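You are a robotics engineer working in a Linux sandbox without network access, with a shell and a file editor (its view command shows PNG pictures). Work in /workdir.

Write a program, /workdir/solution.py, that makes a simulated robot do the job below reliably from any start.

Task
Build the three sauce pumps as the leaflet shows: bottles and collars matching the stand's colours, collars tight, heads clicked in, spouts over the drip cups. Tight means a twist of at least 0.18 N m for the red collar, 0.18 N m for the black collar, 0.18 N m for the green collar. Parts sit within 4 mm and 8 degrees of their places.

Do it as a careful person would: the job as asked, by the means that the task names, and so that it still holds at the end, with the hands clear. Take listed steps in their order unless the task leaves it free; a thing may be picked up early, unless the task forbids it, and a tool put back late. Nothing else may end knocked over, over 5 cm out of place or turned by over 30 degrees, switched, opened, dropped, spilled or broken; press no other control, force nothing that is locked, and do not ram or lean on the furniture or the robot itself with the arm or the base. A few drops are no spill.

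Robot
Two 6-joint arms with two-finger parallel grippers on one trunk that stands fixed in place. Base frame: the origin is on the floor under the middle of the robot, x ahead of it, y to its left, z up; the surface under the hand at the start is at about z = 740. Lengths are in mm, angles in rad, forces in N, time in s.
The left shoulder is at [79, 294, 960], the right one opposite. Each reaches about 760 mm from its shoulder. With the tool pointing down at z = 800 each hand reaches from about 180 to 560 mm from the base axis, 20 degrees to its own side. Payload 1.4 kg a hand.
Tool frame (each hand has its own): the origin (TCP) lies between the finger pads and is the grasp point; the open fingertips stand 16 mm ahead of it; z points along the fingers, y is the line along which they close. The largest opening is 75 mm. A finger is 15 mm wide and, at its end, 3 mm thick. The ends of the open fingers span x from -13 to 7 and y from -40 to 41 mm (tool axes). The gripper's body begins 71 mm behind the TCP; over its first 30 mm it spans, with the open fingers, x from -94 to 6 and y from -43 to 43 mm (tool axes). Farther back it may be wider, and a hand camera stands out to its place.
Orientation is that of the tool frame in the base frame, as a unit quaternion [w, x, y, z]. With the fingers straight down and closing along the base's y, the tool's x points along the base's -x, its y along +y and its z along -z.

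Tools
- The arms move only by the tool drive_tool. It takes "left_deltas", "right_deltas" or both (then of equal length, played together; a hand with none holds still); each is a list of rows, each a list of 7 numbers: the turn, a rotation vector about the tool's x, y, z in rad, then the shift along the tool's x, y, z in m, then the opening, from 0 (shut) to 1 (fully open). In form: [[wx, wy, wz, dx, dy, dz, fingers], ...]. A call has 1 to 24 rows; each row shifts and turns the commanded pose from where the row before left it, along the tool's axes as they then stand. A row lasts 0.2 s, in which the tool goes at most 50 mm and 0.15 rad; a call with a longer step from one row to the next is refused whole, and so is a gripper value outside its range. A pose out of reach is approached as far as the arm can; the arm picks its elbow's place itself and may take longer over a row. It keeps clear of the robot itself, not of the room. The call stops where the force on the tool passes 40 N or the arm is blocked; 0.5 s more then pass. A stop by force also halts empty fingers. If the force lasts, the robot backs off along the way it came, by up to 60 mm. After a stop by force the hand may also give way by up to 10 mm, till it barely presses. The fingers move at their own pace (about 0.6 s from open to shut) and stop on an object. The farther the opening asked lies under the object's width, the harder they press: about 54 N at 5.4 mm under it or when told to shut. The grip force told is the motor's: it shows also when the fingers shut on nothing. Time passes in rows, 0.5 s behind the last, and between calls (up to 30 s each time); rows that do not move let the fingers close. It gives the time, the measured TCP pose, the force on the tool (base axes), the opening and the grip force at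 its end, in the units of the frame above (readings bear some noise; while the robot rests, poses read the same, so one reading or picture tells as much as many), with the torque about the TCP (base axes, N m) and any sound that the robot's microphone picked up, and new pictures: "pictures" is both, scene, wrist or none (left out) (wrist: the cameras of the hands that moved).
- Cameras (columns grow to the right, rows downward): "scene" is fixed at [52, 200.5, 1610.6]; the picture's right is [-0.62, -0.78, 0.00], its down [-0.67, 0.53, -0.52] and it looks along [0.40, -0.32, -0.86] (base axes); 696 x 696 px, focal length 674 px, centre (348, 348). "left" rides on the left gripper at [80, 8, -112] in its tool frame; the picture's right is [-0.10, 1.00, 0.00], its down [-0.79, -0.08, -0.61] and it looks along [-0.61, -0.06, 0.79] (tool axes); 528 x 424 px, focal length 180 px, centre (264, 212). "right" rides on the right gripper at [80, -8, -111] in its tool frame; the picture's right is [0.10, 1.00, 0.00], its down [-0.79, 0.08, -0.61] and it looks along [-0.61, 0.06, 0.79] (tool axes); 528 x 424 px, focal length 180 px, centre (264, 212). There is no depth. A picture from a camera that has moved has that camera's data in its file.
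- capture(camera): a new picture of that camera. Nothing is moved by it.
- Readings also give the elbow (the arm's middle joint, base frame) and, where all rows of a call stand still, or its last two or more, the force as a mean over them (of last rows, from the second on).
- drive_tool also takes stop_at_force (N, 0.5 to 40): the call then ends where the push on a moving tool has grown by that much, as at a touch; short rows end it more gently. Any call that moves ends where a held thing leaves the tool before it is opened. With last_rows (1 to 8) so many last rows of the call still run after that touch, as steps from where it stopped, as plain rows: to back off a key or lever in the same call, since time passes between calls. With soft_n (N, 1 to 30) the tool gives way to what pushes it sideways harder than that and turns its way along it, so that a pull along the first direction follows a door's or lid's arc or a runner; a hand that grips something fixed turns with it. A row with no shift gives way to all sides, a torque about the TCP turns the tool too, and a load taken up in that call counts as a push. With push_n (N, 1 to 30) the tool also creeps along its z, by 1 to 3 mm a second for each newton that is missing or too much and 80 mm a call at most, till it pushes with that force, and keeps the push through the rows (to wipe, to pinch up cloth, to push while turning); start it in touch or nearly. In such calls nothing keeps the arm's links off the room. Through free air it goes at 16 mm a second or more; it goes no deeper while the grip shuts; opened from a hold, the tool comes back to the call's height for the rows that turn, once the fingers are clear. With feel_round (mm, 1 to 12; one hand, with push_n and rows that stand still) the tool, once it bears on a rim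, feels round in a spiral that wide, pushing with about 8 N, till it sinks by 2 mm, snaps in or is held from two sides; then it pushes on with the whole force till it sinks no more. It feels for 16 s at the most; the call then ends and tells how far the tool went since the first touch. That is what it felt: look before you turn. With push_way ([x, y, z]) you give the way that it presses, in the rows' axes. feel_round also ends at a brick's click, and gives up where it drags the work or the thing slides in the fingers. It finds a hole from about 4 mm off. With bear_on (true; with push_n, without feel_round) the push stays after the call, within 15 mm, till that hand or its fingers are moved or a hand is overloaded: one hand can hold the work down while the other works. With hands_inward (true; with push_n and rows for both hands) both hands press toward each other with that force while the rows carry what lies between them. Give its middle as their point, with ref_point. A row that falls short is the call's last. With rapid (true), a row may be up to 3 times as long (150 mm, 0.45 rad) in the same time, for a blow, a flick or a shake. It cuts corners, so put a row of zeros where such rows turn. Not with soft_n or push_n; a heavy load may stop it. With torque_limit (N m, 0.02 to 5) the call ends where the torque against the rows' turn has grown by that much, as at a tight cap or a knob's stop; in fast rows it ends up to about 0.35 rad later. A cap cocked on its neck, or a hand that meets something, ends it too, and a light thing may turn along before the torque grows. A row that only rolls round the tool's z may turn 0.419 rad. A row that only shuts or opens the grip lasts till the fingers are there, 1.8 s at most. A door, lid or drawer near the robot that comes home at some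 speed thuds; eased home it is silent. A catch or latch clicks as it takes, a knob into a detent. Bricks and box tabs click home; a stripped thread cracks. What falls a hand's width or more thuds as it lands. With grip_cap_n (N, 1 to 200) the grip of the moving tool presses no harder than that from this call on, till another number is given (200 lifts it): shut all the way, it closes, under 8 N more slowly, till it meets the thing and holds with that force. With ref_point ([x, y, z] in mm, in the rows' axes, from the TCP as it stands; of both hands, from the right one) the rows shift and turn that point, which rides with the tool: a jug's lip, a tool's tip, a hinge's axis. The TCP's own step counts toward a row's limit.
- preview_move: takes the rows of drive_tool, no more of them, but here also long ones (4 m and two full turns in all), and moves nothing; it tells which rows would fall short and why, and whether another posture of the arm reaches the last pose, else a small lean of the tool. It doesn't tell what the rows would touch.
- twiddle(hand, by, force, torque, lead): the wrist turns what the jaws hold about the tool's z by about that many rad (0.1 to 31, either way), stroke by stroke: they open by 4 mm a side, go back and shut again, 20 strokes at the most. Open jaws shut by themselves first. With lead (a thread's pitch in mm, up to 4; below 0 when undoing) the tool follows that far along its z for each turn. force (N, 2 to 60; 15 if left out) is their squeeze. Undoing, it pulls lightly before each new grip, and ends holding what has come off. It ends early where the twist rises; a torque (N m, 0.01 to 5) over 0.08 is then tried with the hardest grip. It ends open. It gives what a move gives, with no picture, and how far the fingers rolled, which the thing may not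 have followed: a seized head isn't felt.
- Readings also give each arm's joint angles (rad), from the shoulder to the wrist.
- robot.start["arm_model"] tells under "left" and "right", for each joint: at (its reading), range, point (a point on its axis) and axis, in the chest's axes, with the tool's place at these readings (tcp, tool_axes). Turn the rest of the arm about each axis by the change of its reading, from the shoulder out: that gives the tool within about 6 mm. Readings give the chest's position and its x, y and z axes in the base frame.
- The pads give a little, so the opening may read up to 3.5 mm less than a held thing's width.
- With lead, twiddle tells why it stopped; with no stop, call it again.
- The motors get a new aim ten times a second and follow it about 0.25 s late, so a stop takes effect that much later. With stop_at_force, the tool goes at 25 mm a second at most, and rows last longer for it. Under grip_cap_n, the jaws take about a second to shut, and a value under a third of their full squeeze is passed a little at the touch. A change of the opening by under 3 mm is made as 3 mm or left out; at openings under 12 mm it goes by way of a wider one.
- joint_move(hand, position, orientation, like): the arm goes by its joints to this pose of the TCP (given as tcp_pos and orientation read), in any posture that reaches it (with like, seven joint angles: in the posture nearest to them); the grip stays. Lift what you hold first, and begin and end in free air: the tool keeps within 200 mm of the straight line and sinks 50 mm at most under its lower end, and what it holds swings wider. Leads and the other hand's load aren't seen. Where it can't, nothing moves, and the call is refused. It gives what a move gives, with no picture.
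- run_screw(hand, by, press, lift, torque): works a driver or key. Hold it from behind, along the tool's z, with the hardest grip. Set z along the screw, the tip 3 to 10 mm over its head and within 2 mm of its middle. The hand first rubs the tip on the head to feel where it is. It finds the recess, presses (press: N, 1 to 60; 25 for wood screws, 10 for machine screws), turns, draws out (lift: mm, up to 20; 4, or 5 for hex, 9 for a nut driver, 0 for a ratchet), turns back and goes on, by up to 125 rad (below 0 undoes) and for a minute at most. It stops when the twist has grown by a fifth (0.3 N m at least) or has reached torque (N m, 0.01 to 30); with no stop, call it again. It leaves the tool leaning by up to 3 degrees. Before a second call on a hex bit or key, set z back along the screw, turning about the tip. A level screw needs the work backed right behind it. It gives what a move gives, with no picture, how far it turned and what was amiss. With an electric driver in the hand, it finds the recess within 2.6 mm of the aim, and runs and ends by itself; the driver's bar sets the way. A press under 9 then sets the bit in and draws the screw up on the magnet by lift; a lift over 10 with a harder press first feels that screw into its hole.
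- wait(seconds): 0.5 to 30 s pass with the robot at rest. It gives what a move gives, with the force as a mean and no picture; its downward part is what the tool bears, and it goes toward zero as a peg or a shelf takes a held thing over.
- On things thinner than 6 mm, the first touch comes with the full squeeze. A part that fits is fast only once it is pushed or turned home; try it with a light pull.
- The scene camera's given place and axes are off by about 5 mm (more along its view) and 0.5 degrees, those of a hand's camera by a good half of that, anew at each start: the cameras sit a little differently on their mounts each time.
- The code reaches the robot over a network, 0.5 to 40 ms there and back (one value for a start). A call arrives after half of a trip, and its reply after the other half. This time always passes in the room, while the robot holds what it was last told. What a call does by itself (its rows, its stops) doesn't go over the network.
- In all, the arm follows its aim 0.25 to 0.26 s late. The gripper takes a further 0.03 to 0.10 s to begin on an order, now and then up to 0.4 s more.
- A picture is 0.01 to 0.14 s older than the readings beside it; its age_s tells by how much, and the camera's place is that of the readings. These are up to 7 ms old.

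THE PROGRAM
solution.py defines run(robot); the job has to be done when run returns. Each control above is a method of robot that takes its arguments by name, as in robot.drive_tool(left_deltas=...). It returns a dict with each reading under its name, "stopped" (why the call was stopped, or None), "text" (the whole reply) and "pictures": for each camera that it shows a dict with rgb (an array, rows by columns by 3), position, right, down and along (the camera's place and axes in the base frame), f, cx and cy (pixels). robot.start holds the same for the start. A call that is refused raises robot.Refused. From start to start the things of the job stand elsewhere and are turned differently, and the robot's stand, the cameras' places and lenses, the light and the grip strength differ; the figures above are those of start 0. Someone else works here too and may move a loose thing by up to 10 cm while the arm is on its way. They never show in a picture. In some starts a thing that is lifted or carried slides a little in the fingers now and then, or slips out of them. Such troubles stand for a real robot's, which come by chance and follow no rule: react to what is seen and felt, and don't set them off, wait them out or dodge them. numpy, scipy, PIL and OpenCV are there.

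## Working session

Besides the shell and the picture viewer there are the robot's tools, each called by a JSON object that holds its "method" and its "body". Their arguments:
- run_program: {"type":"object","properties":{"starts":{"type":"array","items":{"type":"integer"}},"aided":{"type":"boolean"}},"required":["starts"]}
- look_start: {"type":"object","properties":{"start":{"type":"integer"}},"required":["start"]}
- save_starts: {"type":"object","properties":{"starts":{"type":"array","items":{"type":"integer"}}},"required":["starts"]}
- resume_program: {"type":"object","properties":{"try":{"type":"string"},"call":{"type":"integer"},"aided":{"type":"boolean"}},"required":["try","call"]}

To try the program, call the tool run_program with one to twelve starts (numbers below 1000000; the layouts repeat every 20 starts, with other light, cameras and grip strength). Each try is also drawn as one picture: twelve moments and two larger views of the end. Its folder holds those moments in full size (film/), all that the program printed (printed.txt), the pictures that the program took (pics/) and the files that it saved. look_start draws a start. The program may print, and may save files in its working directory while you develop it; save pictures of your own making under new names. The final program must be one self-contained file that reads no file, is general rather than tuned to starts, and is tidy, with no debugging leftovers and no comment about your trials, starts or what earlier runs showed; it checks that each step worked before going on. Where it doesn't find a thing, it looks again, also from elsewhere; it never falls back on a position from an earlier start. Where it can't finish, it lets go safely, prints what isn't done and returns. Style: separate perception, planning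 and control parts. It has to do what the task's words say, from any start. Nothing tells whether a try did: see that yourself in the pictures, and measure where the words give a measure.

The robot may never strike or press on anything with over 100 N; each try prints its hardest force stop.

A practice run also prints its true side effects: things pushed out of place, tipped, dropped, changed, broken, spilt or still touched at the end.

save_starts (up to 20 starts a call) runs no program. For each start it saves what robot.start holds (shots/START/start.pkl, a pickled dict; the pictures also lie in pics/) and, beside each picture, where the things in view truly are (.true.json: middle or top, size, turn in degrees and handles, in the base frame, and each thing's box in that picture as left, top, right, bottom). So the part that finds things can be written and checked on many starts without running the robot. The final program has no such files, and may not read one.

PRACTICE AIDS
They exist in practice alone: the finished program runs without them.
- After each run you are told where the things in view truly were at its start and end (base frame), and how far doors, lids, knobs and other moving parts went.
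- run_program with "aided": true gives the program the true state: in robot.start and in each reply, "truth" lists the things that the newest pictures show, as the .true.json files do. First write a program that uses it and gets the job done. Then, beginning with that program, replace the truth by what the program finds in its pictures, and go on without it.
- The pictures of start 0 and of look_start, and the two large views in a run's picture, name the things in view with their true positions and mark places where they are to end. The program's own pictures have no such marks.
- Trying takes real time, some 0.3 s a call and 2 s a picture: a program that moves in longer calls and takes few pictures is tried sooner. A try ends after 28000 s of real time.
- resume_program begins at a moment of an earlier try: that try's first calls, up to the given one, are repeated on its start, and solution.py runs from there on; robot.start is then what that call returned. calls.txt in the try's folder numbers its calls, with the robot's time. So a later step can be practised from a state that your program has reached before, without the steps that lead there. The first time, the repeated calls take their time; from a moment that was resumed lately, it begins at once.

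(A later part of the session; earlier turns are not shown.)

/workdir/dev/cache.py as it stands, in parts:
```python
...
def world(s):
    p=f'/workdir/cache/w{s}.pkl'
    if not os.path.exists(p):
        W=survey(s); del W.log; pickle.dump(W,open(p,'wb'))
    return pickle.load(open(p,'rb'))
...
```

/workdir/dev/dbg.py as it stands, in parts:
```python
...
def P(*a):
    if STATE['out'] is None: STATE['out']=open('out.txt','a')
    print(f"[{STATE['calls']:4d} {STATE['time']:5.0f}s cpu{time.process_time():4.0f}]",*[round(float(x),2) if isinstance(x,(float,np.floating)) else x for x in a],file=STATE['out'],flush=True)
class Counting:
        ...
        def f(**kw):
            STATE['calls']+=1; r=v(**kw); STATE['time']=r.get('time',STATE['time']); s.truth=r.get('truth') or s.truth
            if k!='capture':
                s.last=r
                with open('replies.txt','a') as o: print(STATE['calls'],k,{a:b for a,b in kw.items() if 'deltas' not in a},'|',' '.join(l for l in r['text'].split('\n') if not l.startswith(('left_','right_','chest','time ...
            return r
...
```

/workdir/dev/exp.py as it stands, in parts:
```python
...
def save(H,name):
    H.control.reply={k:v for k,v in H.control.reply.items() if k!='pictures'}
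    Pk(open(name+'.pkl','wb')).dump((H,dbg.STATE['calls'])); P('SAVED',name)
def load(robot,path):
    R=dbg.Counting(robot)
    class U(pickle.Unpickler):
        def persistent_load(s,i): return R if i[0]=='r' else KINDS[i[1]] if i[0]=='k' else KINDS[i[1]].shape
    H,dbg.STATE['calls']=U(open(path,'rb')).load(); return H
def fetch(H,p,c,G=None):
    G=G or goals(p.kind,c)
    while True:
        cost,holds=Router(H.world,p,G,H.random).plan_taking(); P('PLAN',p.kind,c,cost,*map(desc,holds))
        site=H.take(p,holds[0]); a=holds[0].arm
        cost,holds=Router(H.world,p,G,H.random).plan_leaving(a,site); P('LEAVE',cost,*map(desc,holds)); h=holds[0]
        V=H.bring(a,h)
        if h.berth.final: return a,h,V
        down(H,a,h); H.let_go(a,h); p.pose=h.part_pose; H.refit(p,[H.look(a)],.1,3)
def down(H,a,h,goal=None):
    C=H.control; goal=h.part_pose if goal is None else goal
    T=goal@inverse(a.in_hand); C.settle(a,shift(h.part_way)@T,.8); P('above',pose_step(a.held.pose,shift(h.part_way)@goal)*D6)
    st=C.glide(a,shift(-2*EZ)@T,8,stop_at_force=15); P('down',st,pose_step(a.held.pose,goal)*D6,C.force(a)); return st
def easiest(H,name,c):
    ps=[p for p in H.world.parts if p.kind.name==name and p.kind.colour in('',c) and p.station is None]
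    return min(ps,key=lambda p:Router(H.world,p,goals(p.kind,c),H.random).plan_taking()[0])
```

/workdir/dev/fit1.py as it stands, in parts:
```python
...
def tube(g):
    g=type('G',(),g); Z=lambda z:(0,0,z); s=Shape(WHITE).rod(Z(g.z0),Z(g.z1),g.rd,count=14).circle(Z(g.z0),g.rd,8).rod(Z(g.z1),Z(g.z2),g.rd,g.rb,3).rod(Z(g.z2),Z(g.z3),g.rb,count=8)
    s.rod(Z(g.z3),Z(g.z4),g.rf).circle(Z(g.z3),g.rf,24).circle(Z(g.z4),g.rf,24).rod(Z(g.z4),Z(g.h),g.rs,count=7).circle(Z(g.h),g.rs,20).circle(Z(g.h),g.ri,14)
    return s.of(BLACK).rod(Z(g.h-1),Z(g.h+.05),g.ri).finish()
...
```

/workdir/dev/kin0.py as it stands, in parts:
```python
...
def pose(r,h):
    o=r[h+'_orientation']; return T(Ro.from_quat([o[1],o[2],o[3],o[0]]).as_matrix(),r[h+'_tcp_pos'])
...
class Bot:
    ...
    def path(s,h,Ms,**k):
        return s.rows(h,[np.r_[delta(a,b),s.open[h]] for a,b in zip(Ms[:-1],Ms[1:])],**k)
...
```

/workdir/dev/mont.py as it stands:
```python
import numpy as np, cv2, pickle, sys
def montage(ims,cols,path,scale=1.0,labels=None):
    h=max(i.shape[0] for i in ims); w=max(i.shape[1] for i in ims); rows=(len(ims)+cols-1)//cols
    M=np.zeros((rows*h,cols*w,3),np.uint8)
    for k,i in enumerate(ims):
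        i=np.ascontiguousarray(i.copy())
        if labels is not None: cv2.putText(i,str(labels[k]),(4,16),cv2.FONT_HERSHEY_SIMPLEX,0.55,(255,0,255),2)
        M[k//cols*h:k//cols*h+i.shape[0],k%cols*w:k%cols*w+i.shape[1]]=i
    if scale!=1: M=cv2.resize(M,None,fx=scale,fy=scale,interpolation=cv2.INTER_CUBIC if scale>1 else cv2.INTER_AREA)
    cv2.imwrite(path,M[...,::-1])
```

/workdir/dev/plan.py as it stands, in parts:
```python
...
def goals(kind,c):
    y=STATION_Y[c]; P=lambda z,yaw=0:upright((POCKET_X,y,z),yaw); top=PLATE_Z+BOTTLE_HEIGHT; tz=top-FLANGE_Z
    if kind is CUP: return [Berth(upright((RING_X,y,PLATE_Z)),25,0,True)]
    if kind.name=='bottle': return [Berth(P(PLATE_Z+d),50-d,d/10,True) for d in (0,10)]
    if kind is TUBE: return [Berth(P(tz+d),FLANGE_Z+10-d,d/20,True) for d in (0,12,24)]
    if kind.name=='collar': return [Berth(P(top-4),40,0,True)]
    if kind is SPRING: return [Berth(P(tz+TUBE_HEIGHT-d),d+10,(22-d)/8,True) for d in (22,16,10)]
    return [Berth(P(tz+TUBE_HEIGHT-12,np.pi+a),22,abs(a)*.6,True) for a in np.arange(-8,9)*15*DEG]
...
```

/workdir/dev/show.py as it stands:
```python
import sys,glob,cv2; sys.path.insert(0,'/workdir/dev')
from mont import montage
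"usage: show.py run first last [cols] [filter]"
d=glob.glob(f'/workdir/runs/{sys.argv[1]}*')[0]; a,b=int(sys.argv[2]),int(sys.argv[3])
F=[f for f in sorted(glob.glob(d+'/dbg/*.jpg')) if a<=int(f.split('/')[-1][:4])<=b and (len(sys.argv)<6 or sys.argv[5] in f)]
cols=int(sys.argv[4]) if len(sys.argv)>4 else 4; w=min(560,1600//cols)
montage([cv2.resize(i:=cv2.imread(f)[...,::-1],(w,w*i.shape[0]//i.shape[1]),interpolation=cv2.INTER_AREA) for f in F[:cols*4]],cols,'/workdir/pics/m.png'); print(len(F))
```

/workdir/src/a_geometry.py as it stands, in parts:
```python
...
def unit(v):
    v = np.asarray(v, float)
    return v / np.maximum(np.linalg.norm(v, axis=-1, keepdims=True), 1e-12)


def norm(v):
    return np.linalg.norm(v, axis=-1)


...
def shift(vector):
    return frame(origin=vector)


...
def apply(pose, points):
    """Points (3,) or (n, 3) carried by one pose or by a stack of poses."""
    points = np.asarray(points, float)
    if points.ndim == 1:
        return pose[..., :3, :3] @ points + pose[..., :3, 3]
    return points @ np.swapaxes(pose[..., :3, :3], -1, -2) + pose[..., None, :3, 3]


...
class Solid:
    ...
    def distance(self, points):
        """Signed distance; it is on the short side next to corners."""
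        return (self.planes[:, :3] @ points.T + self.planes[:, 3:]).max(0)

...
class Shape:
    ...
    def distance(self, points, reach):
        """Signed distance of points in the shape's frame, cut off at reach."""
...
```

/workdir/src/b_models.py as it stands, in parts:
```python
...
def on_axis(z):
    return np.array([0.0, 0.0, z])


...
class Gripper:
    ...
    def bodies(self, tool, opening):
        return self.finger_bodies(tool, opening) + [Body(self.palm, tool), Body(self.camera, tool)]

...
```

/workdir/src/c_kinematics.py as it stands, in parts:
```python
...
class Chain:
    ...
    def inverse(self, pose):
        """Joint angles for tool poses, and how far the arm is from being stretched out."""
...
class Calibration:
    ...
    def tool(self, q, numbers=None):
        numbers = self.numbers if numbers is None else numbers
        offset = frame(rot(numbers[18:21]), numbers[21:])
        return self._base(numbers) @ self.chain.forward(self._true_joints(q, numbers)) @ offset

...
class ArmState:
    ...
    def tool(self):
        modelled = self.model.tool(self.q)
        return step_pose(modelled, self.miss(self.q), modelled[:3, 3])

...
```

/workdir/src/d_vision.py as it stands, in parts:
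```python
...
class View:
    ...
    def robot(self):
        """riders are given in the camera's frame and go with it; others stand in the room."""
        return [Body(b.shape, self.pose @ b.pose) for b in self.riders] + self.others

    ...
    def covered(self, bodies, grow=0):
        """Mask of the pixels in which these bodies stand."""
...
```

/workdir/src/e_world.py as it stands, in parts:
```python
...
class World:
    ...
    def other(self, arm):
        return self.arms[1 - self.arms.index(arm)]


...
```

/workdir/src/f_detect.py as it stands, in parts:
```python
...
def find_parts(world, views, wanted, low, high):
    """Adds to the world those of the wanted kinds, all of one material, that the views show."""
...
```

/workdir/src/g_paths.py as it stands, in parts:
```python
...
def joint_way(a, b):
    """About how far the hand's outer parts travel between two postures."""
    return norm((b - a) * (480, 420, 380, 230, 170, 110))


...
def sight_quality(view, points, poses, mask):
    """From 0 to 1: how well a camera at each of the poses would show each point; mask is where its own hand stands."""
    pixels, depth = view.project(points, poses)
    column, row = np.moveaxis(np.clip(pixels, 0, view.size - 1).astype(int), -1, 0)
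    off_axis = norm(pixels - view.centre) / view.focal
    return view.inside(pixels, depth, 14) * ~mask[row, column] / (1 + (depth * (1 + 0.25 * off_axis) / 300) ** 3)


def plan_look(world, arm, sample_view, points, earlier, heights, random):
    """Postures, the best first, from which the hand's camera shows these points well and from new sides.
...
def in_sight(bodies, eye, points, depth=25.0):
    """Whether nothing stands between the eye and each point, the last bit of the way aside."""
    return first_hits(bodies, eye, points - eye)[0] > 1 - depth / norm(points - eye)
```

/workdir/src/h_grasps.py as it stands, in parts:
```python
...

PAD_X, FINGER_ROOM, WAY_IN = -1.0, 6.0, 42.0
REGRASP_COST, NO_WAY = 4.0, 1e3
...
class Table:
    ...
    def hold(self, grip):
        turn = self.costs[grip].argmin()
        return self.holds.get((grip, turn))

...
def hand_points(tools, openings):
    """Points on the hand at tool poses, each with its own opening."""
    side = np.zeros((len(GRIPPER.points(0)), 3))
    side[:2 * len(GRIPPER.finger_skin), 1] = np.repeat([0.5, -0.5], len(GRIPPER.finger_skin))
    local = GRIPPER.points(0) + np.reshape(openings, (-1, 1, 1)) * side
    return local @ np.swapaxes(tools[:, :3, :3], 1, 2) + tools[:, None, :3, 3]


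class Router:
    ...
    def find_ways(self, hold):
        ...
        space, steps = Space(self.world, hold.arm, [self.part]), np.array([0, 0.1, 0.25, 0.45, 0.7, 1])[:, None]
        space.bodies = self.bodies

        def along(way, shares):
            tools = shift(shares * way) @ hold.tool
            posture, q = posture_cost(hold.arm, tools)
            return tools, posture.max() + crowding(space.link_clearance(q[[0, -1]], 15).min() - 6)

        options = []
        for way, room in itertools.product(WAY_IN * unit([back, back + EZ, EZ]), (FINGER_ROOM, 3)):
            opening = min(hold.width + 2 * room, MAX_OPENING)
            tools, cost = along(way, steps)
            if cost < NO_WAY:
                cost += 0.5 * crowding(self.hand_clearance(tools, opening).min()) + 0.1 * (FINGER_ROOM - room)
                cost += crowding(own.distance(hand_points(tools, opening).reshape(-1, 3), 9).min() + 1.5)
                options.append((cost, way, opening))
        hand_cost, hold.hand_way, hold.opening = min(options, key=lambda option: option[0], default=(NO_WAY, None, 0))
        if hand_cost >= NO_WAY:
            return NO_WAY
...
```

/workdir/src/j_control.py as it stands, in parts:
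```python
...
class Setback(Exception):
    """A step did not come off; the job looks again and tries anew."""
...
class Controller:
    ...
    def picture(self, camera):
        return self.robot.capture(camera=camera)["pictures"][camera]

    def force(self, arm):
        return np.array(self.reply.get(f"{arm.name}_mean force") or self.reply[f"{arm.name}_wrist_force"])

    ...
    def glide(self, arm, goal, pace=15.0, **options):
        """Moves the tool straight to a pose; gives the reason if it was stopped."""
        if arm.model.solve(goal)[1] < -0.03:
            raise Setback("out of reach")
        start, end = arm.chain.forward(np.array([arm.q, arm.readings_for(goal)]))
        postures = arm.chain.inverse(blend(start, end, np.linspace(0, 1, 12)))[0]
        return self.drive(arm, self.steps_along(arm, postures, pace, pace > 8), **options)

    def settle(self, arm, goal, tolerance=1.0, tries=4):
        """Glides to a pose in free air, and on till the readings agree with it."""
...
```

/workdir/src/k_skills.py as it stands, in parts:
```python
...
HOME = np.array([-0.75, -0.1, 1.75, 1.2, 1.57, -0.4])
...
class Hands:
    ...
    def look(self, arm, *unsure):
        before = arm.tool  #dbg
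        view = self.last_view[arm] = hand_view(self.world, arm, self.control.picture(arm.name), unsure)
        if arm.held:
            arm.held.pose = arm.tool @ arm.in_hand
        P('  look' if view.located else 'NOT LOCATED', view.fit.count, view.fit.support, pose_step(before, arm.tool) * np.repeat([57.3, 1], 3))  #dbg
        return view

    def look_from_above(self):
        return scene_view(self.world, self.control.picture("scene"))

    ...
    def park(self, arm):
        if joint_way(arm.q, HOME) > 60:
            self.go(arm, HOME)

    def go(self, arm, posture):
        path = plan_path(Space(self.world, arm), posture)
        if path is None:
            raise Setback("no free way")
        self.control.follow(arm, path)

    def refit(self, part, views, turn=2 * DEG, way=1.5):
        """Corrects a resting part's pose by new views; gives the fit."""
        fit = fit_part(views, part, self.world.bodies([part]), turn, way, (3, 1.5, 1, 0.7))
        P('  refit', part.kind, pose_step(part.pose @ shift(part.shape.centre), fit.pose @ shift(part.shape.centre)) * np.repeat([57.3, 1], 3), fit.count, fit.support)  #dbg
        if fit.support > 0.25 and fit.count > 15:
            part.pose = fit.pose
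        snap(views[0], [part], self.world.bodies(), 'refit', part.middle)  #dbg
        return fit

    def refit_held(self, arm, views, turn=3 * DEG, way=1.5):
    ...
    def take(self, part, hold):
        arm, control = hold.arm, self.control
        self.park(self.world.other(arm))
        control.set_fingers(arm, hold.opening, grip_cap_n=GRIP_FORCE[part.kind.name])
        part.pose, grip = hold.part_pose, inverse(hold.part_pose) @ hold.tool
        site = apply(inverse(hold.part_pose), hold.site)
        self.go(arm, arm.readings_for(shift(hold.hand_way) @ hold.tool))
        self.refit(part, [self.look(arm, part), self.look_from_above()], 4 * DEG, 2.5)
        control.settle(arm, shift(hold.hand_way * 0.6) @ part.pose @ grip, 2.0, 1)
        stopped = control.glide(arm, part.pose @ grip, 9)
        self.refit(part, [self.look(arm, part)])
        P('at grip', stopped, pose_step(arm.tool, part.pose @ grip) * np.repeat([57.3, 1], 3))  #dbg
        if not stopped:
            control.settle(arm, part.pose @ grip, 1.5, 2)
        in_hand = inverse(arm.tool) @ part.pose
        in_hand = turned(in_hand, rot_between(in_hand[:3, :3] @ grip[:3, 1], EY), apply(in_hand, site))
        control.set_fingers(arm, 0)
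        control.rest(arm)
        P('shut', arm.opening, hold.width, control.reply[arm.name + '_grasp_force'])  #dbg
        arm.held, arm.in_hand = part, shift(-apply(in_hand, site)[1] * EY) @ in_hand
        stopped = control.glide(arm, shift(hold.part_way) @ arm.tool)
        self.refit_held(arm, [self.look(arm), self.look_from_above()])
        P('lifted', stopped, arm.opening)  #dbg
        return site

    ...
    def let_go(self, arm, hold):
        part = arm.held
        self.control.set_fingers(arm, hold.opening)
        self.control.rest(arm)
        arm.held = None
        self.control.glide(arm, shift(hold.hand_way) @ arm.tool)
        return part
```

```bash
cd /workdir && python - <<'E'
import re
s=open('src/k_skills.py').read()
s=s.replace('''    def refit(self, part, views''','''    def look_around(self, points, count, heights=(170, 240), arms=None):
        """Views of these points from as many sides as may be, by whichever hand gets the better ones."""
        views, earlier = [], []
        for _ in range(count):
            options = [(gain * (1 if joint_way(arm.q, HOME) > 60 else 0.6), arm, q) for arm in arms or self.world.arms
                       for q, gain in plan_look(self.world, arm, self.last_view[arm], points, earlier, heights, self.random)]
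            for _, arm, q in sorted(options, key=lambda option: -option[0])[:8]:
                try:
                    self.park(self.world.other(arm))
                    self.go(arm, q)
                except Setback:
                    continue
                view = self.look(arm)
                quality = sight_quality(view, points, view.pose, view.covered(view.robot, 8))
                earlier.append((view.eye, quality * in_sight(self.world.bodies(), view.eye, points)))
                views += [view] * view.located
                break
        return views

    def refit(self, part, views''')
s=s.replace('''        self.refit(part, [self.look(arm, part), self.look_from_above()], 4 * DEG, 2.5)
''','''        if self.refit(part, [self.look(arm, part), self.look_from_above()], 4 * DEG, 2.5).support < 0.28:
            control.glide(arm, shift(hold.hand_way * 0.5 + 50 * EZ) @ arm.tool)
            raise Setback("the part has moved")
''')
open('src/k_skills.py','w').write(s)
s=open('dev/exp.py').read()
s=s.replace('''        site=H.take(p,holds[0]); a=holds[0].arm
''','''        try: site=H.take(p,holds[0]); a=holds[0].arm
        except Setback as e: P('SETBACK',e); refind(H,p); continue
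''')
s+='''
def refind(H,p):
    W=H.world; W.parts.remove(p); m=p.middle*(1,1,0); x,y=np.meshgrid(*[np.arange(-100,101,40.)]*2); pts=np.stack([x,y,0*x+20],-1).reshape(-1,3)+m
    V=H.look_around(pts,4); W.rejected=[]; f=find_parts(W,V,[p.kind],m+(-150,-150,-9),m+(150,150,135)); p.pose=f[0].pose; W.parts[-1]=p; P('refound',p.middle)
def truth_of(H,p):
    B=np.array([490,-190,750.]); T=[t for t in H.control.robot.truth if p.kind.name.split()[-1] in t['name'] and p.kind.colour in t['name']]
    t=min(T,key=lambda t:norm(t['centre']-B-p.middle),default=None); return t and (np.array(t['centre'])-B,t['tilt'],t['turn'] if 'turn' in t else {k:v for k,v in t.items() if k not in('box','centre','name','tilt')})
'''
open('dev/exp.py','w').write(s)
E
python - <<'E'
import json
print(json.load(open('/workdir/shots/0/pics/000_scene.true.json'))['things'][:3])
print([k for k in json.load(open('/workdir/shots/0/pics/000_scene.true.json'))])
E
cat > solution.py <<'E'
import sys; sys.path[:0]=['/workdir/src','/workdir/dev']
from exp import *
def run(robot):
    H=load(robot,'/workdir/runs/012_start0/drip cup.pkl')
    for name,cs in (('bottle',['red','black','green']),('tube',['red','green'])):
        for c in cs:
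            p=easiest(H,name,c); a,h,V=fetch(H,p,c)
            goal=h.part_pose
            if name=='tube':
                b=[b for b in H.world.parts if b.kind is BOTTLES[c]][0]; H.refit(b,V); goal=shift((b.pose[:3,3]-goal[:3,3])*(1,1,0))@goal
            down(H,a,h,goal); H.let_go(a,h); p.station=c; p.pose=shift((goals(p.kind,c)[0].pose[2,3]-p.pose[2,3])*EZ)@p.pose
            H.refit(p,[H.look(a,p),H.look_from_above()]); P('TRUTH',p.middle,truth_of(H,p))
        save(H,name)
E
```

```text
[{'name': 'red bottle', 'centre': [504.0, 114.0, 802.0], 'size': [55.0, 55.0, 104.0], 'yaw': 72.0, 'tilt': 0, 'foot_top_z': [750.0, 854.0], 'box': [188, 368, 226, 437]}, {'name': 'pump tube', 'centre': [582.0, -368.0, 765.0], 'size': [32.0, 32.0, 120.0], 'yaw': 13.0, 'tilt': 87, 'foot_top_z': [746.0, 784.0], 'box': [405, 189, 451, 236]}, {'name': 'spring', 'centre': [673.0, -444.0, 758.0], 'size': [14.0, 13.0, 36.0], 'yaw': 175.0, 'tilt': 0, 'foot_top_z': [740.0, 776.0], 'box': [419, 158, 427, 178]}]
['time_s', 'things']
```

{"method": "resume_program", "body": {"try": "012_start0", "call": 55, "aided": true}}

```text
start 0: the program crashed; ended at 134 s after 50 calls; force stops 0; side effects: pu bottle chilli is still touched; picture: runs/014_start0/film.png
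truly, at the start (base frame, mm): red bottle middle [504.0, 114.0, 802.0], turned 72.0 degrees; pump tube middle [582.0, -368.0, 765.0], turned 13.0 degrees; spring middle [673.0, -444.0, 758.0], turned 175.0 degrees; drip cup middle [320.0, -197.0, 756.0], turned 167.0 degrees; black bottle middle [608.0, 36.0, 802.0], turned 72.0 degrees; pump tube middle [410.0, -356.0, 762.0], turned -51.0 degrees; spring middle [672.0, -324.0, 747.0], turned -90.0 degrees; drip cup middle [469.0, 10.0, 760.0], turned 178.0 degrees; green bottle middle [610.0, 115.0, 802.0], turned -90.0 degrees; pump tube middle [615.0, -500.0, 816.0], turned -90.0 degrees; spring middle [471.0, -542.0, 768.0], turned -133.0 degrees; drip cup middle [365.0, 26.0, 760.0], turned -90.0 degrees; red collar middle [359.0, 131.0, 758.0], turned -92.0 degrees; pump head middle [377.0, -428.0, 760.0], turned -178.0 degrees; black collar middle [301.0, -17.0, 748.0], turned 26.0 degrees; pump head middle [383.0, -271.0, 760.0], turned 85.0 degrees
truly, at the end (base frame, mm): red bottle middle [559.0, -92.0, 894.0], turned 12.0 degrees; pump tube middle [584.0, -368.0, 765.0], turned 13.0 degrees; drip cup middle [319.0, -197.0, 756.0], turned 167.0 degrees; black bottle middle [633.0, 93.0, 802.0], turned 101.0 degrees; pump tube middle [409.0, -355.0, 762.0], turned -51.0 degrees; spring middle [672.0, -324.0, 747.0], turned -90.0 degrees; drip cup middle [479.0, -110.0, 768.0], turned 8.0 degrees; green bottle middle [611.0, 150.0, 802.0], turned -91.0 degrees; pump tube middle [615.0, -500.0, 816.0], turned -90.0 degrees; drip cup middle [365.0, 26.0, 760.0], turned -90.0 degrees; red collar middle [359.0, 131.0, 758.0], turned -92.0 degrees; pump head middle [377.0, -428.0, 760.0], turned -178.0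 degrees; black collar middle [301.0, -17.0, 748.0], turned 26.0 degrees; pump head middle [383.0, -271.0, 760.0], turned 85.0 degrees; green collar middle [430.0, 136.0, 758.0], turned -90.0 degrees; pump head middle [421.0, -500.0, 773.0], turned -90.0 degrees
Traceback (most recent call last):
  File "/workdir/dev/exp.py", line 43, in fetch
    try: site=H.take(p,holds[0]); a=holds[0].arm
              ~~~~~~^^^^^^^^^^^^
  File "/workdir/src/k_skills.py", line 99, in take
    raise Setback("the part has moved")
j_control.Setback: the part has moved

During handling of the above exception, another exception occurred:

Traceback (most recent call last):
  File "solution.py", line 7, in run
    p=easiest(H,name,c); a,h,V=fetch(H,p,c)
                               ~~~~~^^^^^^^
  File "/workdir/dev/exp.py", line 44, in fetch
    except Setback as e: P('SETBACK',e); refind(H,p); continue
                                         ~~~~~~^^^^^
  File "/workdir/dev/exp.py", line 59, in refind
    V=H.look_around(pts,4); W.rejected=[]; f=find_parts(W,V,[p.kind],m+(-150,-150,-9),m+(150,150,135)); p.pose=f[0].pose; W.parts[-1]=p; P('refound',p.middle)
                                                                                                               ~^^^
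IndexError: list index out of range
```

```bash
cd /workdir && cat runs/014*/out.txt | cut -c1-170; tail -5 runs/014*/printed.txt
```

```text
[  55     0s cpu   1] PLAN red bottle red 1.59 r(13,301,70 w55 tilt40) r(53,80,77 w55 tilt40)
[  58    71s cpu   1]   look 281 0.48 [-0.5 -0.  -0.2 -0.5 -0.7  0.6]
[  59    71s cpu   1]   refit red bottle [-3.   3.9 -3.   2.4  2.7  2.5] 98 0.18
[  60    73s cpu   1] SETBACK the part has moved
[  62    74s cpu   1]   look 337 0.55 [-0.1  0.4  0.  -0.7  1.1 -1. ]
[  64    78s cpu   1]   look 363 0.54 [-0.   0.3  0.2 -0.6  0.2  0.8]
[  66    83s cpu   2]   look 390 0.56 [ 0.1 -0.2  0.1 -1.6  0.5  1.9]
[  68    88s cpu   2]   look 619 0.59 [-0.1  0.2  0.1 -0.1  1.5 -0.5]
[  68    88s cpu   2] refound [ 44.  304.3  52.8]
[  68    88s cpu   2] PLAN red bottle red 2.08 r(43,302,70 w55 tilt50) r(52,80,77 w55 tilt50)
[  71    92s cpu   2]   look 251 0.5 [-0.2 -0.1 -0.1 -1.5  1.3  0.4]
[  72    92s cpu   3]   refit red bottle [-0.2 -0.3 -0.5 -0.4  0.5 -1.1] 133 0.66
[  75    95s cpu   3]   look 148 0.41 [ 0.2 -0.  -0.3  1.  -2.3 -0.2]
[  75    95s cpu   3]   refit red bottle [-3.1  0.9  0.3  0.6  3.9  0.8] 48 0.62
[  75    95s cpu   3] at grip None [-3.4  1.1  0.5  0.3  4.9  0.4]
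[  78    98s cpu   3] shut 54.2 54.8 41.8
[  80    99s cpu   3]   look 200 0.42 [-0.3  0.1 -0.1 -0.4 -0.6 -1.1]
[  81    99s cpu   3]   in hand red bottle [0.2 2.5 0.1 0.1 0.3 1.4] 79 0.43
[  81    99s cpu   3] lifted None 54.2
[  81    99s cpu   3] LEAVE 1.1 r(50,80,76 w55 tilt52)
[  83   104s cpu   4]   look 330 0.5 [ 0.1  0.1  0.3  0.4  2.7 -0.2]
[  84   104s cpu   4]   in hand red bottle [ 1.  -2.6  0.7  0.7 -0.1 -1. ] 83 0.67
[  85   105s cpu   4] above [-0.3  0.1  0.2 -0.2 -0.1 -0.4]
[  86   108s cpu   4] down None [-0.4  0.1  0.1 -1.1  0.2 -1.2] [-3.  -0.3  7.7]
[  90   110s cpu   4]   look 387 0.54 [-0.   0.2 -0.3  1.2 -2.3 -0.3]
[  91   110s cpu   4]   refit red bottle [-0.9  0.3 -0.8 -0.  -0.  -0.1] 57 0.71
[  91   110s cpu   4] TRUTH [55.8 79.6 59.4] (array([55., 80., 60.]), 0, {'size': [55.0, 55.0, 104.0], 'yaw': 1.0, 'foot_top_z': [758.0, 862.0]})
[  91   110s cpu   4] PLAN black bottle black 3.02 r(112,223,101 w32 tilt51) r(51,-4,108 w32 tilt50)
[  94   114s cpu   5]   look 168 0.38 [-0.  -0.  -0.1  1.3 -0.7 -0.2]
[  95   114s cpu   5]   refit black bottle [-0.4  0.5  7.1  7.6  1.2 -0.1] 110 0.17
[  96   116s cpu   5] SETBACK the part has moved
[  98   118s cpu   5]   look 278 0.38 [-0.1  0.2 -0.1 -0.3  0.5 -1. ]
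[ 100   122s cpu   5]   look 204 0.51 [-0.1  0.1 -0.   0.5 -1.2  0.4]
[ 103   129s cpu   5]   look 439 0.45 [ 0.1  0.2 -0.1  1.6 -0.4  0.1]
[ 105   134s cpu   5]   look 457 0.46 [-0.1  0.2  0.1  0.6  1.2 -0.5]
                                         ~~~~~~^^^^^
  File "/workdir/dev/exp.py", line 59, in refind
    V=H.look_around(pts,4); W.rejected=[]; f=find_parts(W,V,[p.kind],m+(-150,-150,-9),m+(150,150,135)); p.pose=f[0].pose; W.parts[-1]=p; P('refound',p.middle)
                                                                                                               ~^^^
IndexError: list index out of range
```

View /workdir/runs/014_start0/film.png

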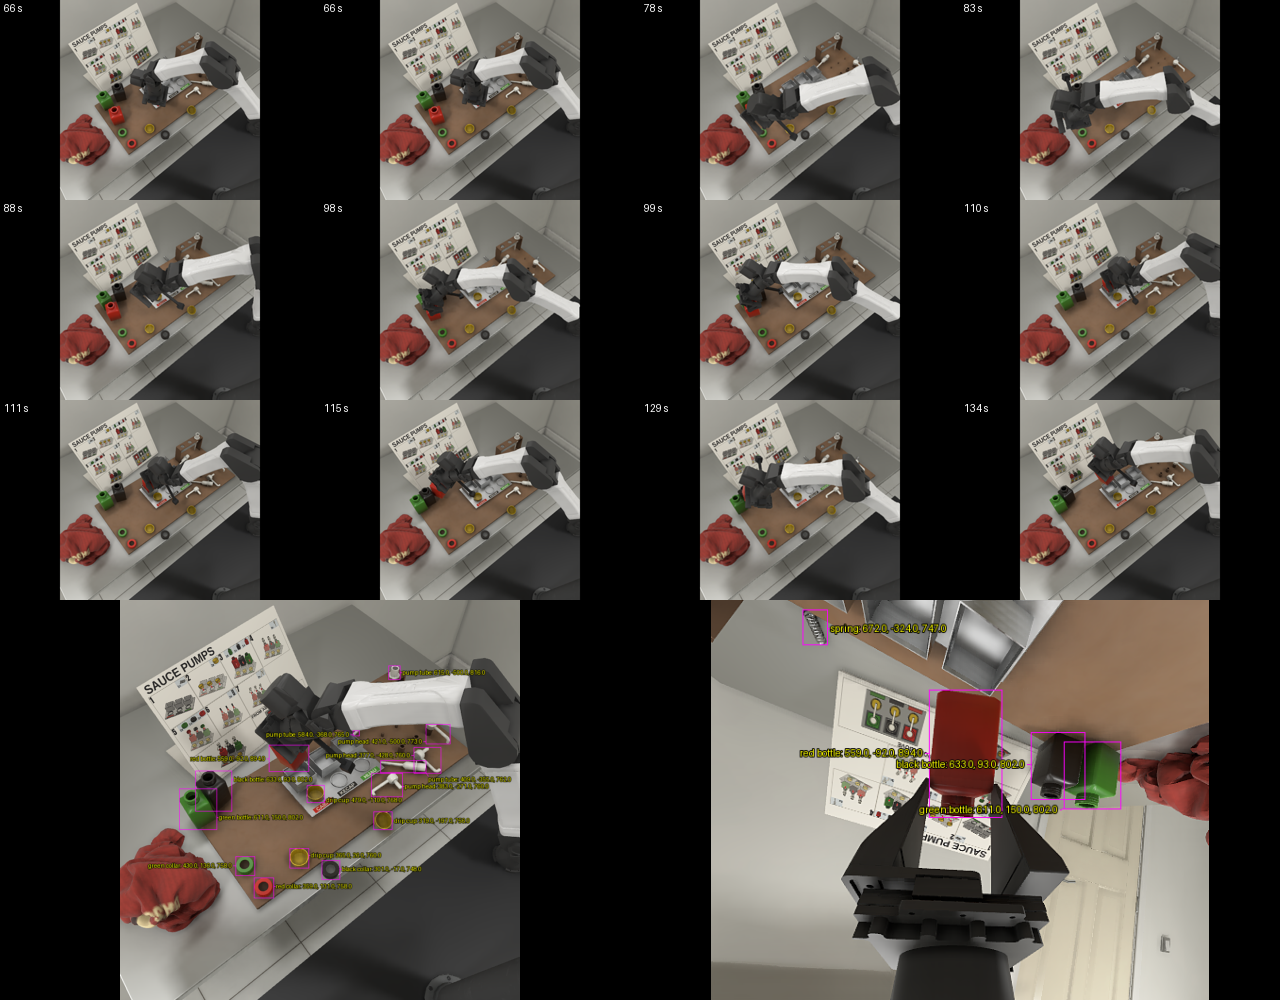

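```bash
cd /workdir && python - <<'E'
s=open('src/h_grasps.py').read()
s=s.replace('''        options = []
        for way, room in itertools.product(WAY_IN * unit([back, back + EZ, EZ]), (FINGER_ROOM, 3)):
''','''        def far_enough(direction):
            ways = WAYS_IN[:, None] * direction
            tools = np.repeat(shift(ways) @ hold.tool, 3, 0)
            room = own.distance(hand_points(tools, np.tile((0, 25, 50), len(ways))).reshape(-1, 3), 12)
            return ways[np.argmax(np.r_[room.reshape(len(ways), -1).min(1)[:-1] > 10, True])]

        options = []
        for way, room in itertools.product(map(far_enough, unit([back, back + EZ, EZ])), (FINGER_ROOM, 3)):
''').replace("PAD_X, FINGER_ROOM, WAY_IN = -1.0, 6.0, 42.0","PAD_X, FINGER_ROOM, WAYS_IN = -1.0, 6.0, np.array([40.0, 52, 65, 80, 95])")
open('src/h_grasps.py','w').write(s)
E
sed -i 's/control.settle(arm, shift(hold.hand_way \* 0.6) @ part.pose @ grip, 2.0, 1)/control.settle(arm, shift(hold.hand_way * 0.85) @ part.pose @ grip, 2.0, 1)/' src/k_skills.py
```

```text
(no output)
```

{"method": "resume_program", "body": {"try": "012_start0", "call": 55, "aided": true}}

```text
start 0: the program ran to its end; ended at 217 s after 138 calls; force stops 0; side effects: none; picture: runs/015_start0/film.png
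truly, at the start (base frame, mm): red bottle middle [504.0, 114.0, 802.0], turned 72.0 degrees; pump tube middle [582.0, -368.0, 765.0], turned 13.0 degrees; spring middle [673.0, -444.0, 758.0], turned 175.0 degrees; drip cup middle [320.0, -197.0, 756.0], turned 167.0 degrees; black bottle middle [608.0, 36.0, 802.0], turned 72.0 degrees; pump tube middle [410.0, -356.0, 762.0], turned -51.0 degrees; spring middle [672.0, -324.0, 747.0], turned -90.0 degrees; drip cup middle [469.0, 10.0, 760.0], turned 178.0 degrees; green bottle middle [610.0, 115.0, 802.0], turned -90.0 degrees; pump tube middle [615.0, -500.0, 816.0], turned -90.0 degrees; spring middle [471.0, -542.0, 768.0], turned -133.0 degrees; drip cup middle [365.0, 26.0, 760.0], turned -90.0 degrees; red collar middle [359.0, 131.0, 758.0], turned -92.0 degrees; pump head middle [377.0, -428.0, 760.0], turned -178.0 degrees; black collar middle [301.0, -17.0, 748.0], turned 26.0 degrees; pump head middle [383.0, -271.0, 760.0], turned 85.0 degrees
truly, at the end (base frame, mm): red bottle middle [546.0, -109.0, 810.0], turned 0.0 degrees; pump tube middle [584.0, -368.0, 765.0], turned 13.0 degrees; spring middle [673.0, -444.0, 758.0], turned 175.0 degrees; drip cup middle [319.0, -197.0, 756.0], turned 167.0 degrees; black bottle middle [545.0, -190.0, 810.0], turned 89.0 degrees; pump tube middle [547.0, -109.0, 828.0], turned 55.0 degrees; spring middle [672.0, -324.0, 747.0], turned -90.0 degrees; drip cup middle [479.0, -110.0, 768.0], turned 8.0 degrees; green bottle middle [544.0, -269.0, 810.0], turned -90.0 degrees; pump tube middle [545.0, -269.0, 828.0], turned -21.0 degrees; spring middle [471.0, -542.0, 768.0], turned -133.0 degrees; drip cup middle [365.0, 26.0, 760.0], turned -90.0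 degrees; red collar middle [359.0, 131.0, 758.0], turned -92.0 degrees; pump head middle [377.0, -428.0, 760.0], turned -178.0 degrees; black collar middle [301.0, -17.0, 748.0], turned 26.0 degrees; pump head middle [383.0, -271.0, 760.0], turned 85.0 degrees
```

```bash
cd /workdir && cat runs/015*/out.txt | cut -c1-170 | tail -n +24; tail -5 runs/015*/printed.txt
```

```text
[  89   110s cpu   4] down None [-0.3  0.1  0.3 -0.7 -1.8 -1.7] [-0.7  0.2  5.8]
[  93   113s cpu   4]   look 405 0.53 [-0.1  0.2 -0.3  1.3 -2.4 -1. ]
[  94   113s cpu   4]   refit red bottle [-0.8  1.8  0.2 -0.6 -0.8  0.2] 79 0.78
[  94   113s cpu   4] TRUTH [55.1 80.4 59.7] (array([55., 81., 60.]), 0, {'size': [55.0, 55.0, 104.0], 'yaw': 0.0, 'foot_top_z': [758.0, 862.0]})
[  94   113s cpu   4] PLAN black bottle black 3.02 r(112,223,101 w32 tilt51) r(51,-4,108 w32 tilt50)
[  97   117s cpu   4]   look 164 0.61 [-0.1 -0.1 -0.2  0.6 -0.2  0.8]
[  98   117s cpu   4]   refit black bottle [-0.1  0.5  0.9  0.1  0.5 -0.5] 112 0.51
[ 101   119s cpu   5]   look 137 0.61 [-0.   0.1  0.3 -1.7  1.4 -0.5]
[ 101   119s cpu   5]   refit black bottle [-0.5  1.4 -0.1  2.1  2.4  0.1] 86 0.69
[ 101   119s cpu   5] at grip None [-0.6  1.7 -0.4  4.1 -0.3 -0.1]
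[ 104   122s cpu   5] shut 30.4 32.4 41.6
[ 106   124s cpu   5]   look 140 0.63 [ 0.   0.1  0.  -0.4 -0.3 -1. ]
[ 107   124s cpu   5]   in hand black bottle [-0.9 -1.8 -0.5  2.9  0.2 -0.2] 97 0.59
[ 107   124s cpu   5] lifted None 30.4
[ 107   124s cpu   5] LEAVE 0.99 r(53,-2,110 w31 tilt48)
[ 109   128s cpu   5]   look 394 0.57 [-0.2  0.1 -0.2  0.5  0.7 -0.4]
[ 110   128s cpu   5]   in hand black bottle [ 0.1  1.2  0.2  1.4  0.3 -0.9] 106 0.49
[ 112   129s cpu   5] above [-0.  -0.   0.2  0.1 -0.  -0.2]
[ 113   132s cpu   5] down None [-0.   0.1  0.2 -0.2  0.5 -0.5] [-2.9 -1.   1.6]
[ 117   135s cpu   5]   look 506 0.59 [-0.1  0.   0.   0.1  1.1 -0.6]
[ 118   135s cpu   5]   refit black bottle [ 0.1  0.2 -1.4 -1.1  0.7 -0.2] 73 0.77
[ 118   135s cpu   5] TRUTH [55.3  0.5 59.3] (array([55.,  0., 60.]), 0, {'size': [55.0, 55.0, 104.0], 'yaw': 89.0, 'foot_top_z': [758.0, 862.0]})
[ 118   135s cpu   6] PLAN green bottle green 3.4 r(118,302,98 w32 tilt60) r(53,-82,105 w32 tilt60)
[ 121   139s cpu   6]   look 86 0.71 [-0.  -0.   0.1  0.5  0.8  0.3]
[ 122   139s cpu   6]   refit green bottle [-0.6 -1.5 -1.1  1.2  0.2 -0.6] 151 0.54
[ 125   142s cpu   6]   look 69 0.65 [ 0.   0.  -0.3  1.2 -2.1  0.5]
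[ 125   142s cpu   6]   refit green bottle [ 1.   1.3 -3.4  3.2  5.4 -0.3] 45 0.46
[ 125   142s cpu   6] at grip None [ 0.6  2.  -3.   0.6  7.4 -3.5]
[ 128   145s cpu   6] shut 30.4 32.4 42.9
[ 130   146s cpu   6]   look 75 0.66 [-0.1 -0.2 -0.1 -1.6 -0.3  0.4]
[ 131   146s cpu   6]   in hand green bottle [-1.1  2.3 -1.   0.4 -0.2 -3.2] 111 0.51
[ 131   146s cpu   6] lifted None 30.4
[ 131   146s cpu   6] LEAVE 1.44 r(54,-81,103 w31 tilt62)
[ 133   151s cpu   6]   look 338 0.54 [-0.1  0.1 -0.2  0.3  0.6 -1. ]
[ 134   151s cpu   7]   in hand green bottle [-0.9 -1.5 -0.9  0.7  0.7 -0.1] 112 0.49
[ 136   152s cpu   7] above [ 0.   0.3 -0.2 -0.8  0.2 -0.6]
[ 137   155s cpu   7] down None [ 0.   0.2 -0.1 -1.2  0.2 -1.8] [-2.7 -0.9  6.5]
[ 141   158s cpu   7]   look 572 0.53 [-0.   0.1  0.   0.2  1.7  0.1]
[ 142   158s cpu   7]   refit green bottle [ 0.2 -0.2  1.2 -0.4  0.8 -0.2] 112 0.81
[ 142   158s cpu   7] TRUTH [ 54.8 -80.4  59.3] (array([ 55., -80.,  60.]), 0, {'size': [55.0, 55.0, 104.0], 'yaw': -90.0, 'foot_top_z': [758.0, 862.0]})
[ 142   158s cpu   7] SAVED bottle
[ 142   158s cpu   8] PLAN tube red 1.31 r(-122,-202,24 w20 tilt23) r(52,84,134 w20 tilt60)
[ 145   163s cpu   8]   look 279 0.52 [-0.1 -0.1  0.2 -0.1  1.3 -0.9]
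[ 146   163s cpu   9]   refit tube [-0.3  0.1 -1.2 -1.   1.2 -0.2] 162 0.78
[ 149   166s cpu   9]   look 225 0.5 [-0.  -0.1 -0.3  0.1 -1.9  0.2]
[ 149   166s cpu   9]   refit tube [-0.1  0.2  0.3 -1.2 -1.6  0.7] 58 0.61
[ 149   166s cpu   9] at grip None [ 0.2  0.5  0.5 -1.7 -1.4 -0.3]
[ 152   169s cpu   9] shut 19.5 20.4 42.7
[ 154   170s cpu   9]   look 292 0.57 [-0.1  0.1  0.2 -0.   1.6 -0.8]
[ 155   170s cpu   9]   in hand tube [-0.1 -0.8 -0.1 -0.5  0.1  1. ] 119 0.77
[ 155   170s cpu   9] lifted None 19.5
[ 155   170s cpu   9] LEAVE 0.64 r(51,84,136 w20 tilt61)
[ 157   176s cpu   9]   look 368 0.68 [ 0.  -0.1 -0.   1.5  0.6  1.2]
[ 158   176s cpu   9]   in hand tube [ 0.1 -0.   0.1  0.3 -0.1 -0.5] 55 0.64
[ 158   176s cpu   9]   refit red bottle [ 0.3 -1.8  1.4  0.6  0.3 -0.3] 52 0.68
[ 162   179s cpu   9] above [-0.3  0.1  0.2 -0.4 -0.7 -1.5]
[ 163   184s cpu   9] down None [ 0.5  0.4  0.1 -2.3  1.1 -0.4] [-7.1 -8.8  3.1]
[ 167   187s cpu  10]   look 404 0.67 [ 0.  -0.   0.   0.3 -0.7  0. ]
[ 168   187s cpu  10]   refit tube [-0.   0.3 -0.  -2.3  0.1  1.6] 78 0.73
[ 168   187s cpu  10] TRUTH [55.9 81.5 80.3] (array([57., 81., 78.]), 0, {'size': [32.0, 32.0, 120.0], 'yaw': 55.0, 'foot_top_z': [768.0, 888.0]})
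[ 168   187s cpu  11] PLAN tube green 1.7 r(122,-309,120 w20 tilt40) r(53,-78,132 w20 tilt40)
[ 172   196s cpu  11]   look 302 0.59 [ 0.1  0.2 -0.2 -1.5 -0.6 -0.6]
[ 173   196s cpu  11]   refit tube [ 0.2 -0.2 -0.  -0.4  0.1  0.7] 149 0.59
[ 176   198s cpu  11]   look 251 0.54 [ 0.1  0.1 -0.  -0.2  0.2 -0. ]
[ 176   198s cpu  11]   refit tube [ 0.2  0.6  0.   2.  -0.9 -1.7] 91 0.44
[ 176   198s cpu  11] at grip None [ 0.1  0.7  0.2  3.1 -3.1 -0.9]
[ 180   202s cpu  11] shut 19.2 20.4 42.2
[ 182   204s cpu  11]   look 186 0.75 [-0.  -0.1  0.2 -0.2  1.8 -0.9]
[ 183   204s cpu  11]   in hand tube [-0.1 -0.2  0.1  0.9  0.1 -1.5] 155 0.61
[ 183   204s cpu  11] lifted None 19.2
[ 183   204s cpu  12] LEAVE 0.83 r(55,-80,131 w20 tilt40)
[ 185   208s cpu  12]   look 733 0.65 [-0.1  0.2 -0.2  1.2 -1.6 -0.8]
[ 186   208s cpu  12]   in hand tube [-0.   0.1  0.  -0.3  0.2  0.5] 158 0.6
[ 186   208s cpu  12]   refit green bottle [ 0.1 -0.1 -1.1  0.1 -0.   0.3] 115 0.69
[ 187   209s cpu  12] above [ 0.2 -0.1 -0.3  0.5  0.1  0.3]
[ 188   214s cpu  12] down None [-0.   0.2 -0.3 -1.8 -0.5  1.1] [ 0.1 -0.4  1. ]
[ 192   217s cpu  12]   look 258 0.65 [-0.  -0.   0.2 -0.6  1.8 -0.2]
[ 193   217s cpu  12]   refit tube [ 0.1  0.3  0.  -2.4  1.  -0.4] 90 0.73
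[ 193   217s cpu  12] TRUTH [ 54.5 -79.   78.3] (array([ 55., -79.,  78.]), 0, {'size': [32.0, 32.0, 120.0], 'yaw': -21.0, 'foot_top_z': [768.0, 888.0]})
[ 193   217s cpu  12] SAVED tube
```

```bash
cd /workdir && cat >> dev/exp.py <<'E'
def state(H,a,tag=''):
    r=H.control.reply; n=a.name
    txt=' '.join(l for l in r['text'].split('\n') if not l.startswith(('left_','right_','chest','time','right j','left j')))
    P(tag,'part',a.held.pose[:3,3] if a.held else a.tool[:3,3],'tilt',(a.held.pose if a.held else a.tool)[:2,2]*57.3,'F',H.control.force(a),'T',[round(t,2) for t in r[n+'_wrist_torque']],'op',a.opening,r[n+'_grasp_force'],txt[:200])
def part_of(H,name,c): return [p for p in H.world.parts if p.kind.name==name and p.station==c][0]
def tr(H,p):
    H.control.picture('scene'); t=truth_of(H,p)
    if t is None or norm(t[0]-p.middle)>15: H.control.picture('right'); t=truth_of(H,p)
    return t and (t[0],t[1],t[2]['yaw'],t[2]['foot_top_z'])
E
cat > solution.py <<'E'
import sys; sys.path[:0]=['/workdir/src','/workdir/dev']
from exp import *
def run(robot):
    H=load(robot,'/workdir/runs/015_start0/tube.pkl'); C=H.control
    c='red'; p=easiest(H,'collar',c); a,h,V=fetch(H,p,c); tube=part_of(H,'tube',c); b=part_of(H,'bottle',c)
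    H.refit(tube,V); H.refit(b,V); P(tube.pose[:3,3],tube.pose[:3,2]*57.3,b.pose[:3,3],tr(H,tube),tr(H,b))
    top=apply(tube.pose,on_axis(TUBE_HEIGHT))
    goal=h.part_pose.copy(); goal[:3,3]=top+3*EZ
    C.settle(a,goal@inverse(a.in_hand),.6); V=[H.look(a),H.look_from_above()]; H.refit_held(a,V); H.refit(tube,V)
    top=apply(tube.pose,on_axis(TUBE_HEIGHT)); goal[:3,3]=top-8*EZ; C.settle(a,goal@inverse(a.in_hand),.6); state(H,a,'over'); P(top,tr(H,p))
    H.saved=(h,); save(H,'over')
    for k in range(9):
        goal[2,3]-=3; C.glide(a,goal@inverse(a.in_hand),4); state(H,a,f'down {goal[2,3]:.1f}')
    P(tr(H,p),tr(H,tube)); V=[H.look(a),H.look_from_above()]; H.refit_held(a,V); save(H,'on')
E
```

```text
(no output)
```

{"method": "resume_program", "body": {"try": "015_start0", "call": 193, "aided": true}}

```text
start 0: the program ran to its end; ended at 249 s after 43 calls; force stops 0; side effects: pu collar chilli is still touched; picture: runs/016_start0/film.png
truly, at the start (base frame, mm): red bottle middle [504.0, 114.0, 802.0], turned 72.0 degrees; pump tube middle [582.0, -368.0, 765.0], turned 13.0 degrees; spring middle [673.0, -444.0, 758.0], turned 175.0 degrees; drip cup middle [320.0, -197.0, 756.0], turned 167.0 degrees; black bottle middle [608.0, 36.0, 802.0], turned 72.0 degrees; pump tube middle [410.0, -356.0, 762.0], turned -51.0 degrees; spring middle [672.0, -324.0, 747.0], turned -90.0 degrees; drip cup middle [469.0, 10.0, 760.0], turned 178.0 degrees; green bottle middle [610.0, 115.0, 802.0], turned -90.0 degrees; pump tube middle [615.0, -500.0, 816.0], turned -90.0 degrees; spring middle [471.0, -542.0, 768.0], turned -133.0 degrees; drip cup middle [365.0, 26.0, 760.0], turned -90.0 degrees; red collar middle [359.0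, 131.0, 758.0], turned -92.0 degrees; pump head middle [377.0, -428.0, 760.0], turned -178.0 degrees; black collar middle [301.0, -17.0, 748.0], turned 26.0 degrees; pump head middle [383.0, -271.0, 760.0], turned 85.0 degrees
truly, at the end (base frame, mm): red bottle middle [546.0, -110.0, 810.0], turned 0.0 degrees; pump tube middle [584.0, -368.0, 765.0], turned 13.0 degrees; spring middle [673.0, -444.0, 758.0], turned 175.0 degrees; drip cup middle [319.0, -197.0, 756.0], turned 167.0 degrees; black bottle middle [545.0, -190.0, 810.0], turned 89.0 degrees; pump tube middle [547.0, -110.0, 828.0], turned 55.0 degrees; spring middle [672.0, -324.0, 747.0], turned -90.0 degrees; drip cup middle [479.0, -110.0, 768.0], turned 8.0 degrees; green bottle middle [544.0, -269.0, 810.0], turned -90.0 degrees; pump tube middle [545.0, -269.0, 828.0], turned -21.0 degrees; drip cup middle [365.0, 26.0, 760.0], turned -90.0 degrees; red collar middle [550.0, -111.0, 883.0], turned -124.0 degrees; pump head middle [377.0, -428.0, 760.0], turned -178.0 degrees; black collar middle [301.0, -17.0, 748.0], turned 26.0 degrees; pump head middle [383.0, -271.0, 760.0], turned 85.0 degrees; green collar middle [430.0, 136.0, 758.0], turned -90.0 degrees
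```

```bash
cd /workdir && cat runs/016*/out.txt | cut -c1-250; tail -5 runs/016*/printed.txt; python dev/show.py 016 205 300 4
```

```text
[ 193     0s cpu   1] PLAN red collar red 1.21 r(-134,322,19 w41 tilt20) r(54,82,127 w41 tilt20)
[ 196   224s cpu   1]   look 254 0.58 [ 0.4 -0.   0.1 -0.5  0.   0.5]
[ 197   224s cpu   1]   refit red collar [-0.2 -0.6  0.   0.2 -0.2 -1.9] 56 0.9
[ 200   226s cpu   1]   look 234 0.53 [ 0.2 -0.2 -0.  -0.3  0.4  0.7]
[ 200   226s cpu   1]   refit red collar [ 0.  -0.   0.  -0.2 -0.1  0.1] 49 0.86
[ 200   226s cpu   1] at grip None [-0.2  0.1  0.   0.8 -0.2 -2.2]
[ 204   230s cpu   1] shut 40.3 41.4 41.8
[ 206   231s cpu   1]   look 258 0.6 [-0.2 -0.1  0.1 -0.3 -0.7 -0.9]
[ 207   231s cpu   1]   in hand red collar [-0.1 -3.2 -0.  -0.5  0.2  2.3] 59 0.72
[ 207   231s cpu   1] lifted None 40.3
[ 207   231s cpu   2] LEAVE 0.17 r(53,83,130 w41 tilt23)
[ 209   234s cpu   2]   look 337 0.73 [ 0.1  0.4 -0.2  1.9 -0.8 -0.2]
[ 210   234s cpu   2]   in hand red collar [ 0.   1.5  0.  -0.   0.3 -0.1] 37 0.69
[ 210   234s cpu   2]   refit tube [ 1.2  1.6 -0.   0.3  0.3 -0.1] 42 0.46
[ 210   234s cpu   2]   refit red bottle [-0.   0.  -1.9  1.3 -0.1 -0. ] 88 0.64
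[ 212   234s cpu   2] [54.5 82.8 20.4] [ 1.6 -1.  57.3] [57.1 80.6  7.4] (array([57., 81., 78.]), 0, 55.0, [768.0, 888.0]) (array([56., 81., 60.]), 0, 0.0, [758.0, 862.0])
[ 217   237s cpu   2]   look 332 0.71 [0.1 0.3 0.2 0.4 1.  0. ]
[ 218   237s cpu   2]   in hand red collar [ 0.1  1.3  0.   0.5  0.  -0.4] 37 0.67
[ 218   237s cpu   2]   refit tube [-0.3  1.2  0.  -0.1 -0.6 -0.9] 44 0.41
[ 222   241s cpu   2] over part [ 59.9  80.9 133. ] tilt [-0.1 -0.1] F [-5.  -2.9 -1. ] T [0.03, 0.01, 0.0] op 40.3 40.9 
[ 223   241s cpu   2] [ 59.   80.4 139. ] (array([ 58.,  82., 145.]), 1, -124.0, [887.0, 904.0])
[ 223   241s cpu   2] SAVED over
[ 224   242s cpu   2] down 128.0 part [ 59.4  78.7 126.2] tilt [0.2 0. ] F [5.1 4.8 0.7] T [-0.02, 0.02, 0.01] op 40.3 42.0 
[ 225   242s cpu   2] down 125.0 part [ 58.3  80.4 125.2] tilt [ 0.2 -0. ] F [9.  6.4 0.2] T [-0.07, 0.04, 0.04] op 40.3 41.7 
[ 226   243s cpu   2] down 122.0 part [ 59.6  80.8 123.7] tilt [-0.  -0.2] F [-5.  -4.  -0.3] T [0.0, 0.0, 0.01] op 40.3 41.1 
[ 227   244s cpu   2] down 119.0 part [ 60.5  80.6 119.9] tilt [-0.8  0.6] F [4.5 3.1 3.8] T [0.02, 0.12, 0.01] op 40.3 41.6 
[ 228   245s cpu   2] down 116.0 part [ 60.6  78.6 119. ] tilt [-0.5  0.3] F [-3.1 -1.1  2.8] T [-0.04, 0.07, -0.03] op 40.3 41.6 
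[ 229   246s cpu   2] down 113.0 part [ 60.9  79.1 117.8] tilt [-0.7  0.7] F [-6.2 -2.6  6.9] T [0.0, 0.14, 0.05] op 40.3 42.0 
[ 230   247s cpu   2] down 110.0 part [ 61.3  78.2 116.4] tilt [-1.6  0.9] F [-9.3 -2.4 12.5] T [-0.06, 0.16, -0.11] op 40.3 41.5 
[ 231   248s cpu   2] down 107.0 part [ 61.6  78.3 114.7] tilt [-1.4  1.3] F [-2.3  3.  20.2] T [0.04, 0.47, 0.0] op 40.3 41.8 
[ 232   249s cpu   2] down 104.0 part [ 61.1  77.  111.8] tilt [-1.1  1.5] F [-6.5  3.1 25.2] T [0.08, 0.55, 0.0] op 40.3 41.6 
[ 234   249s cpu   2] (array([ 60.,  79., 133.]), 3, -124.0, [874.0, 892.0]) (array([57., 80., 78.]), 0, 55.0, [768.0, 888.0])
[ 235   249s cpu   2]   look 331 0.68 [-0.1 -0.5  0.   1.8  0.2  7.5]
[ 236   249s cpu   2]   in hand red collar [-0.1  0.1 -0.   0.2 -0.2 -0.3] 31 0.8
[ 236   249s cpu   2] SAVED on
11
```

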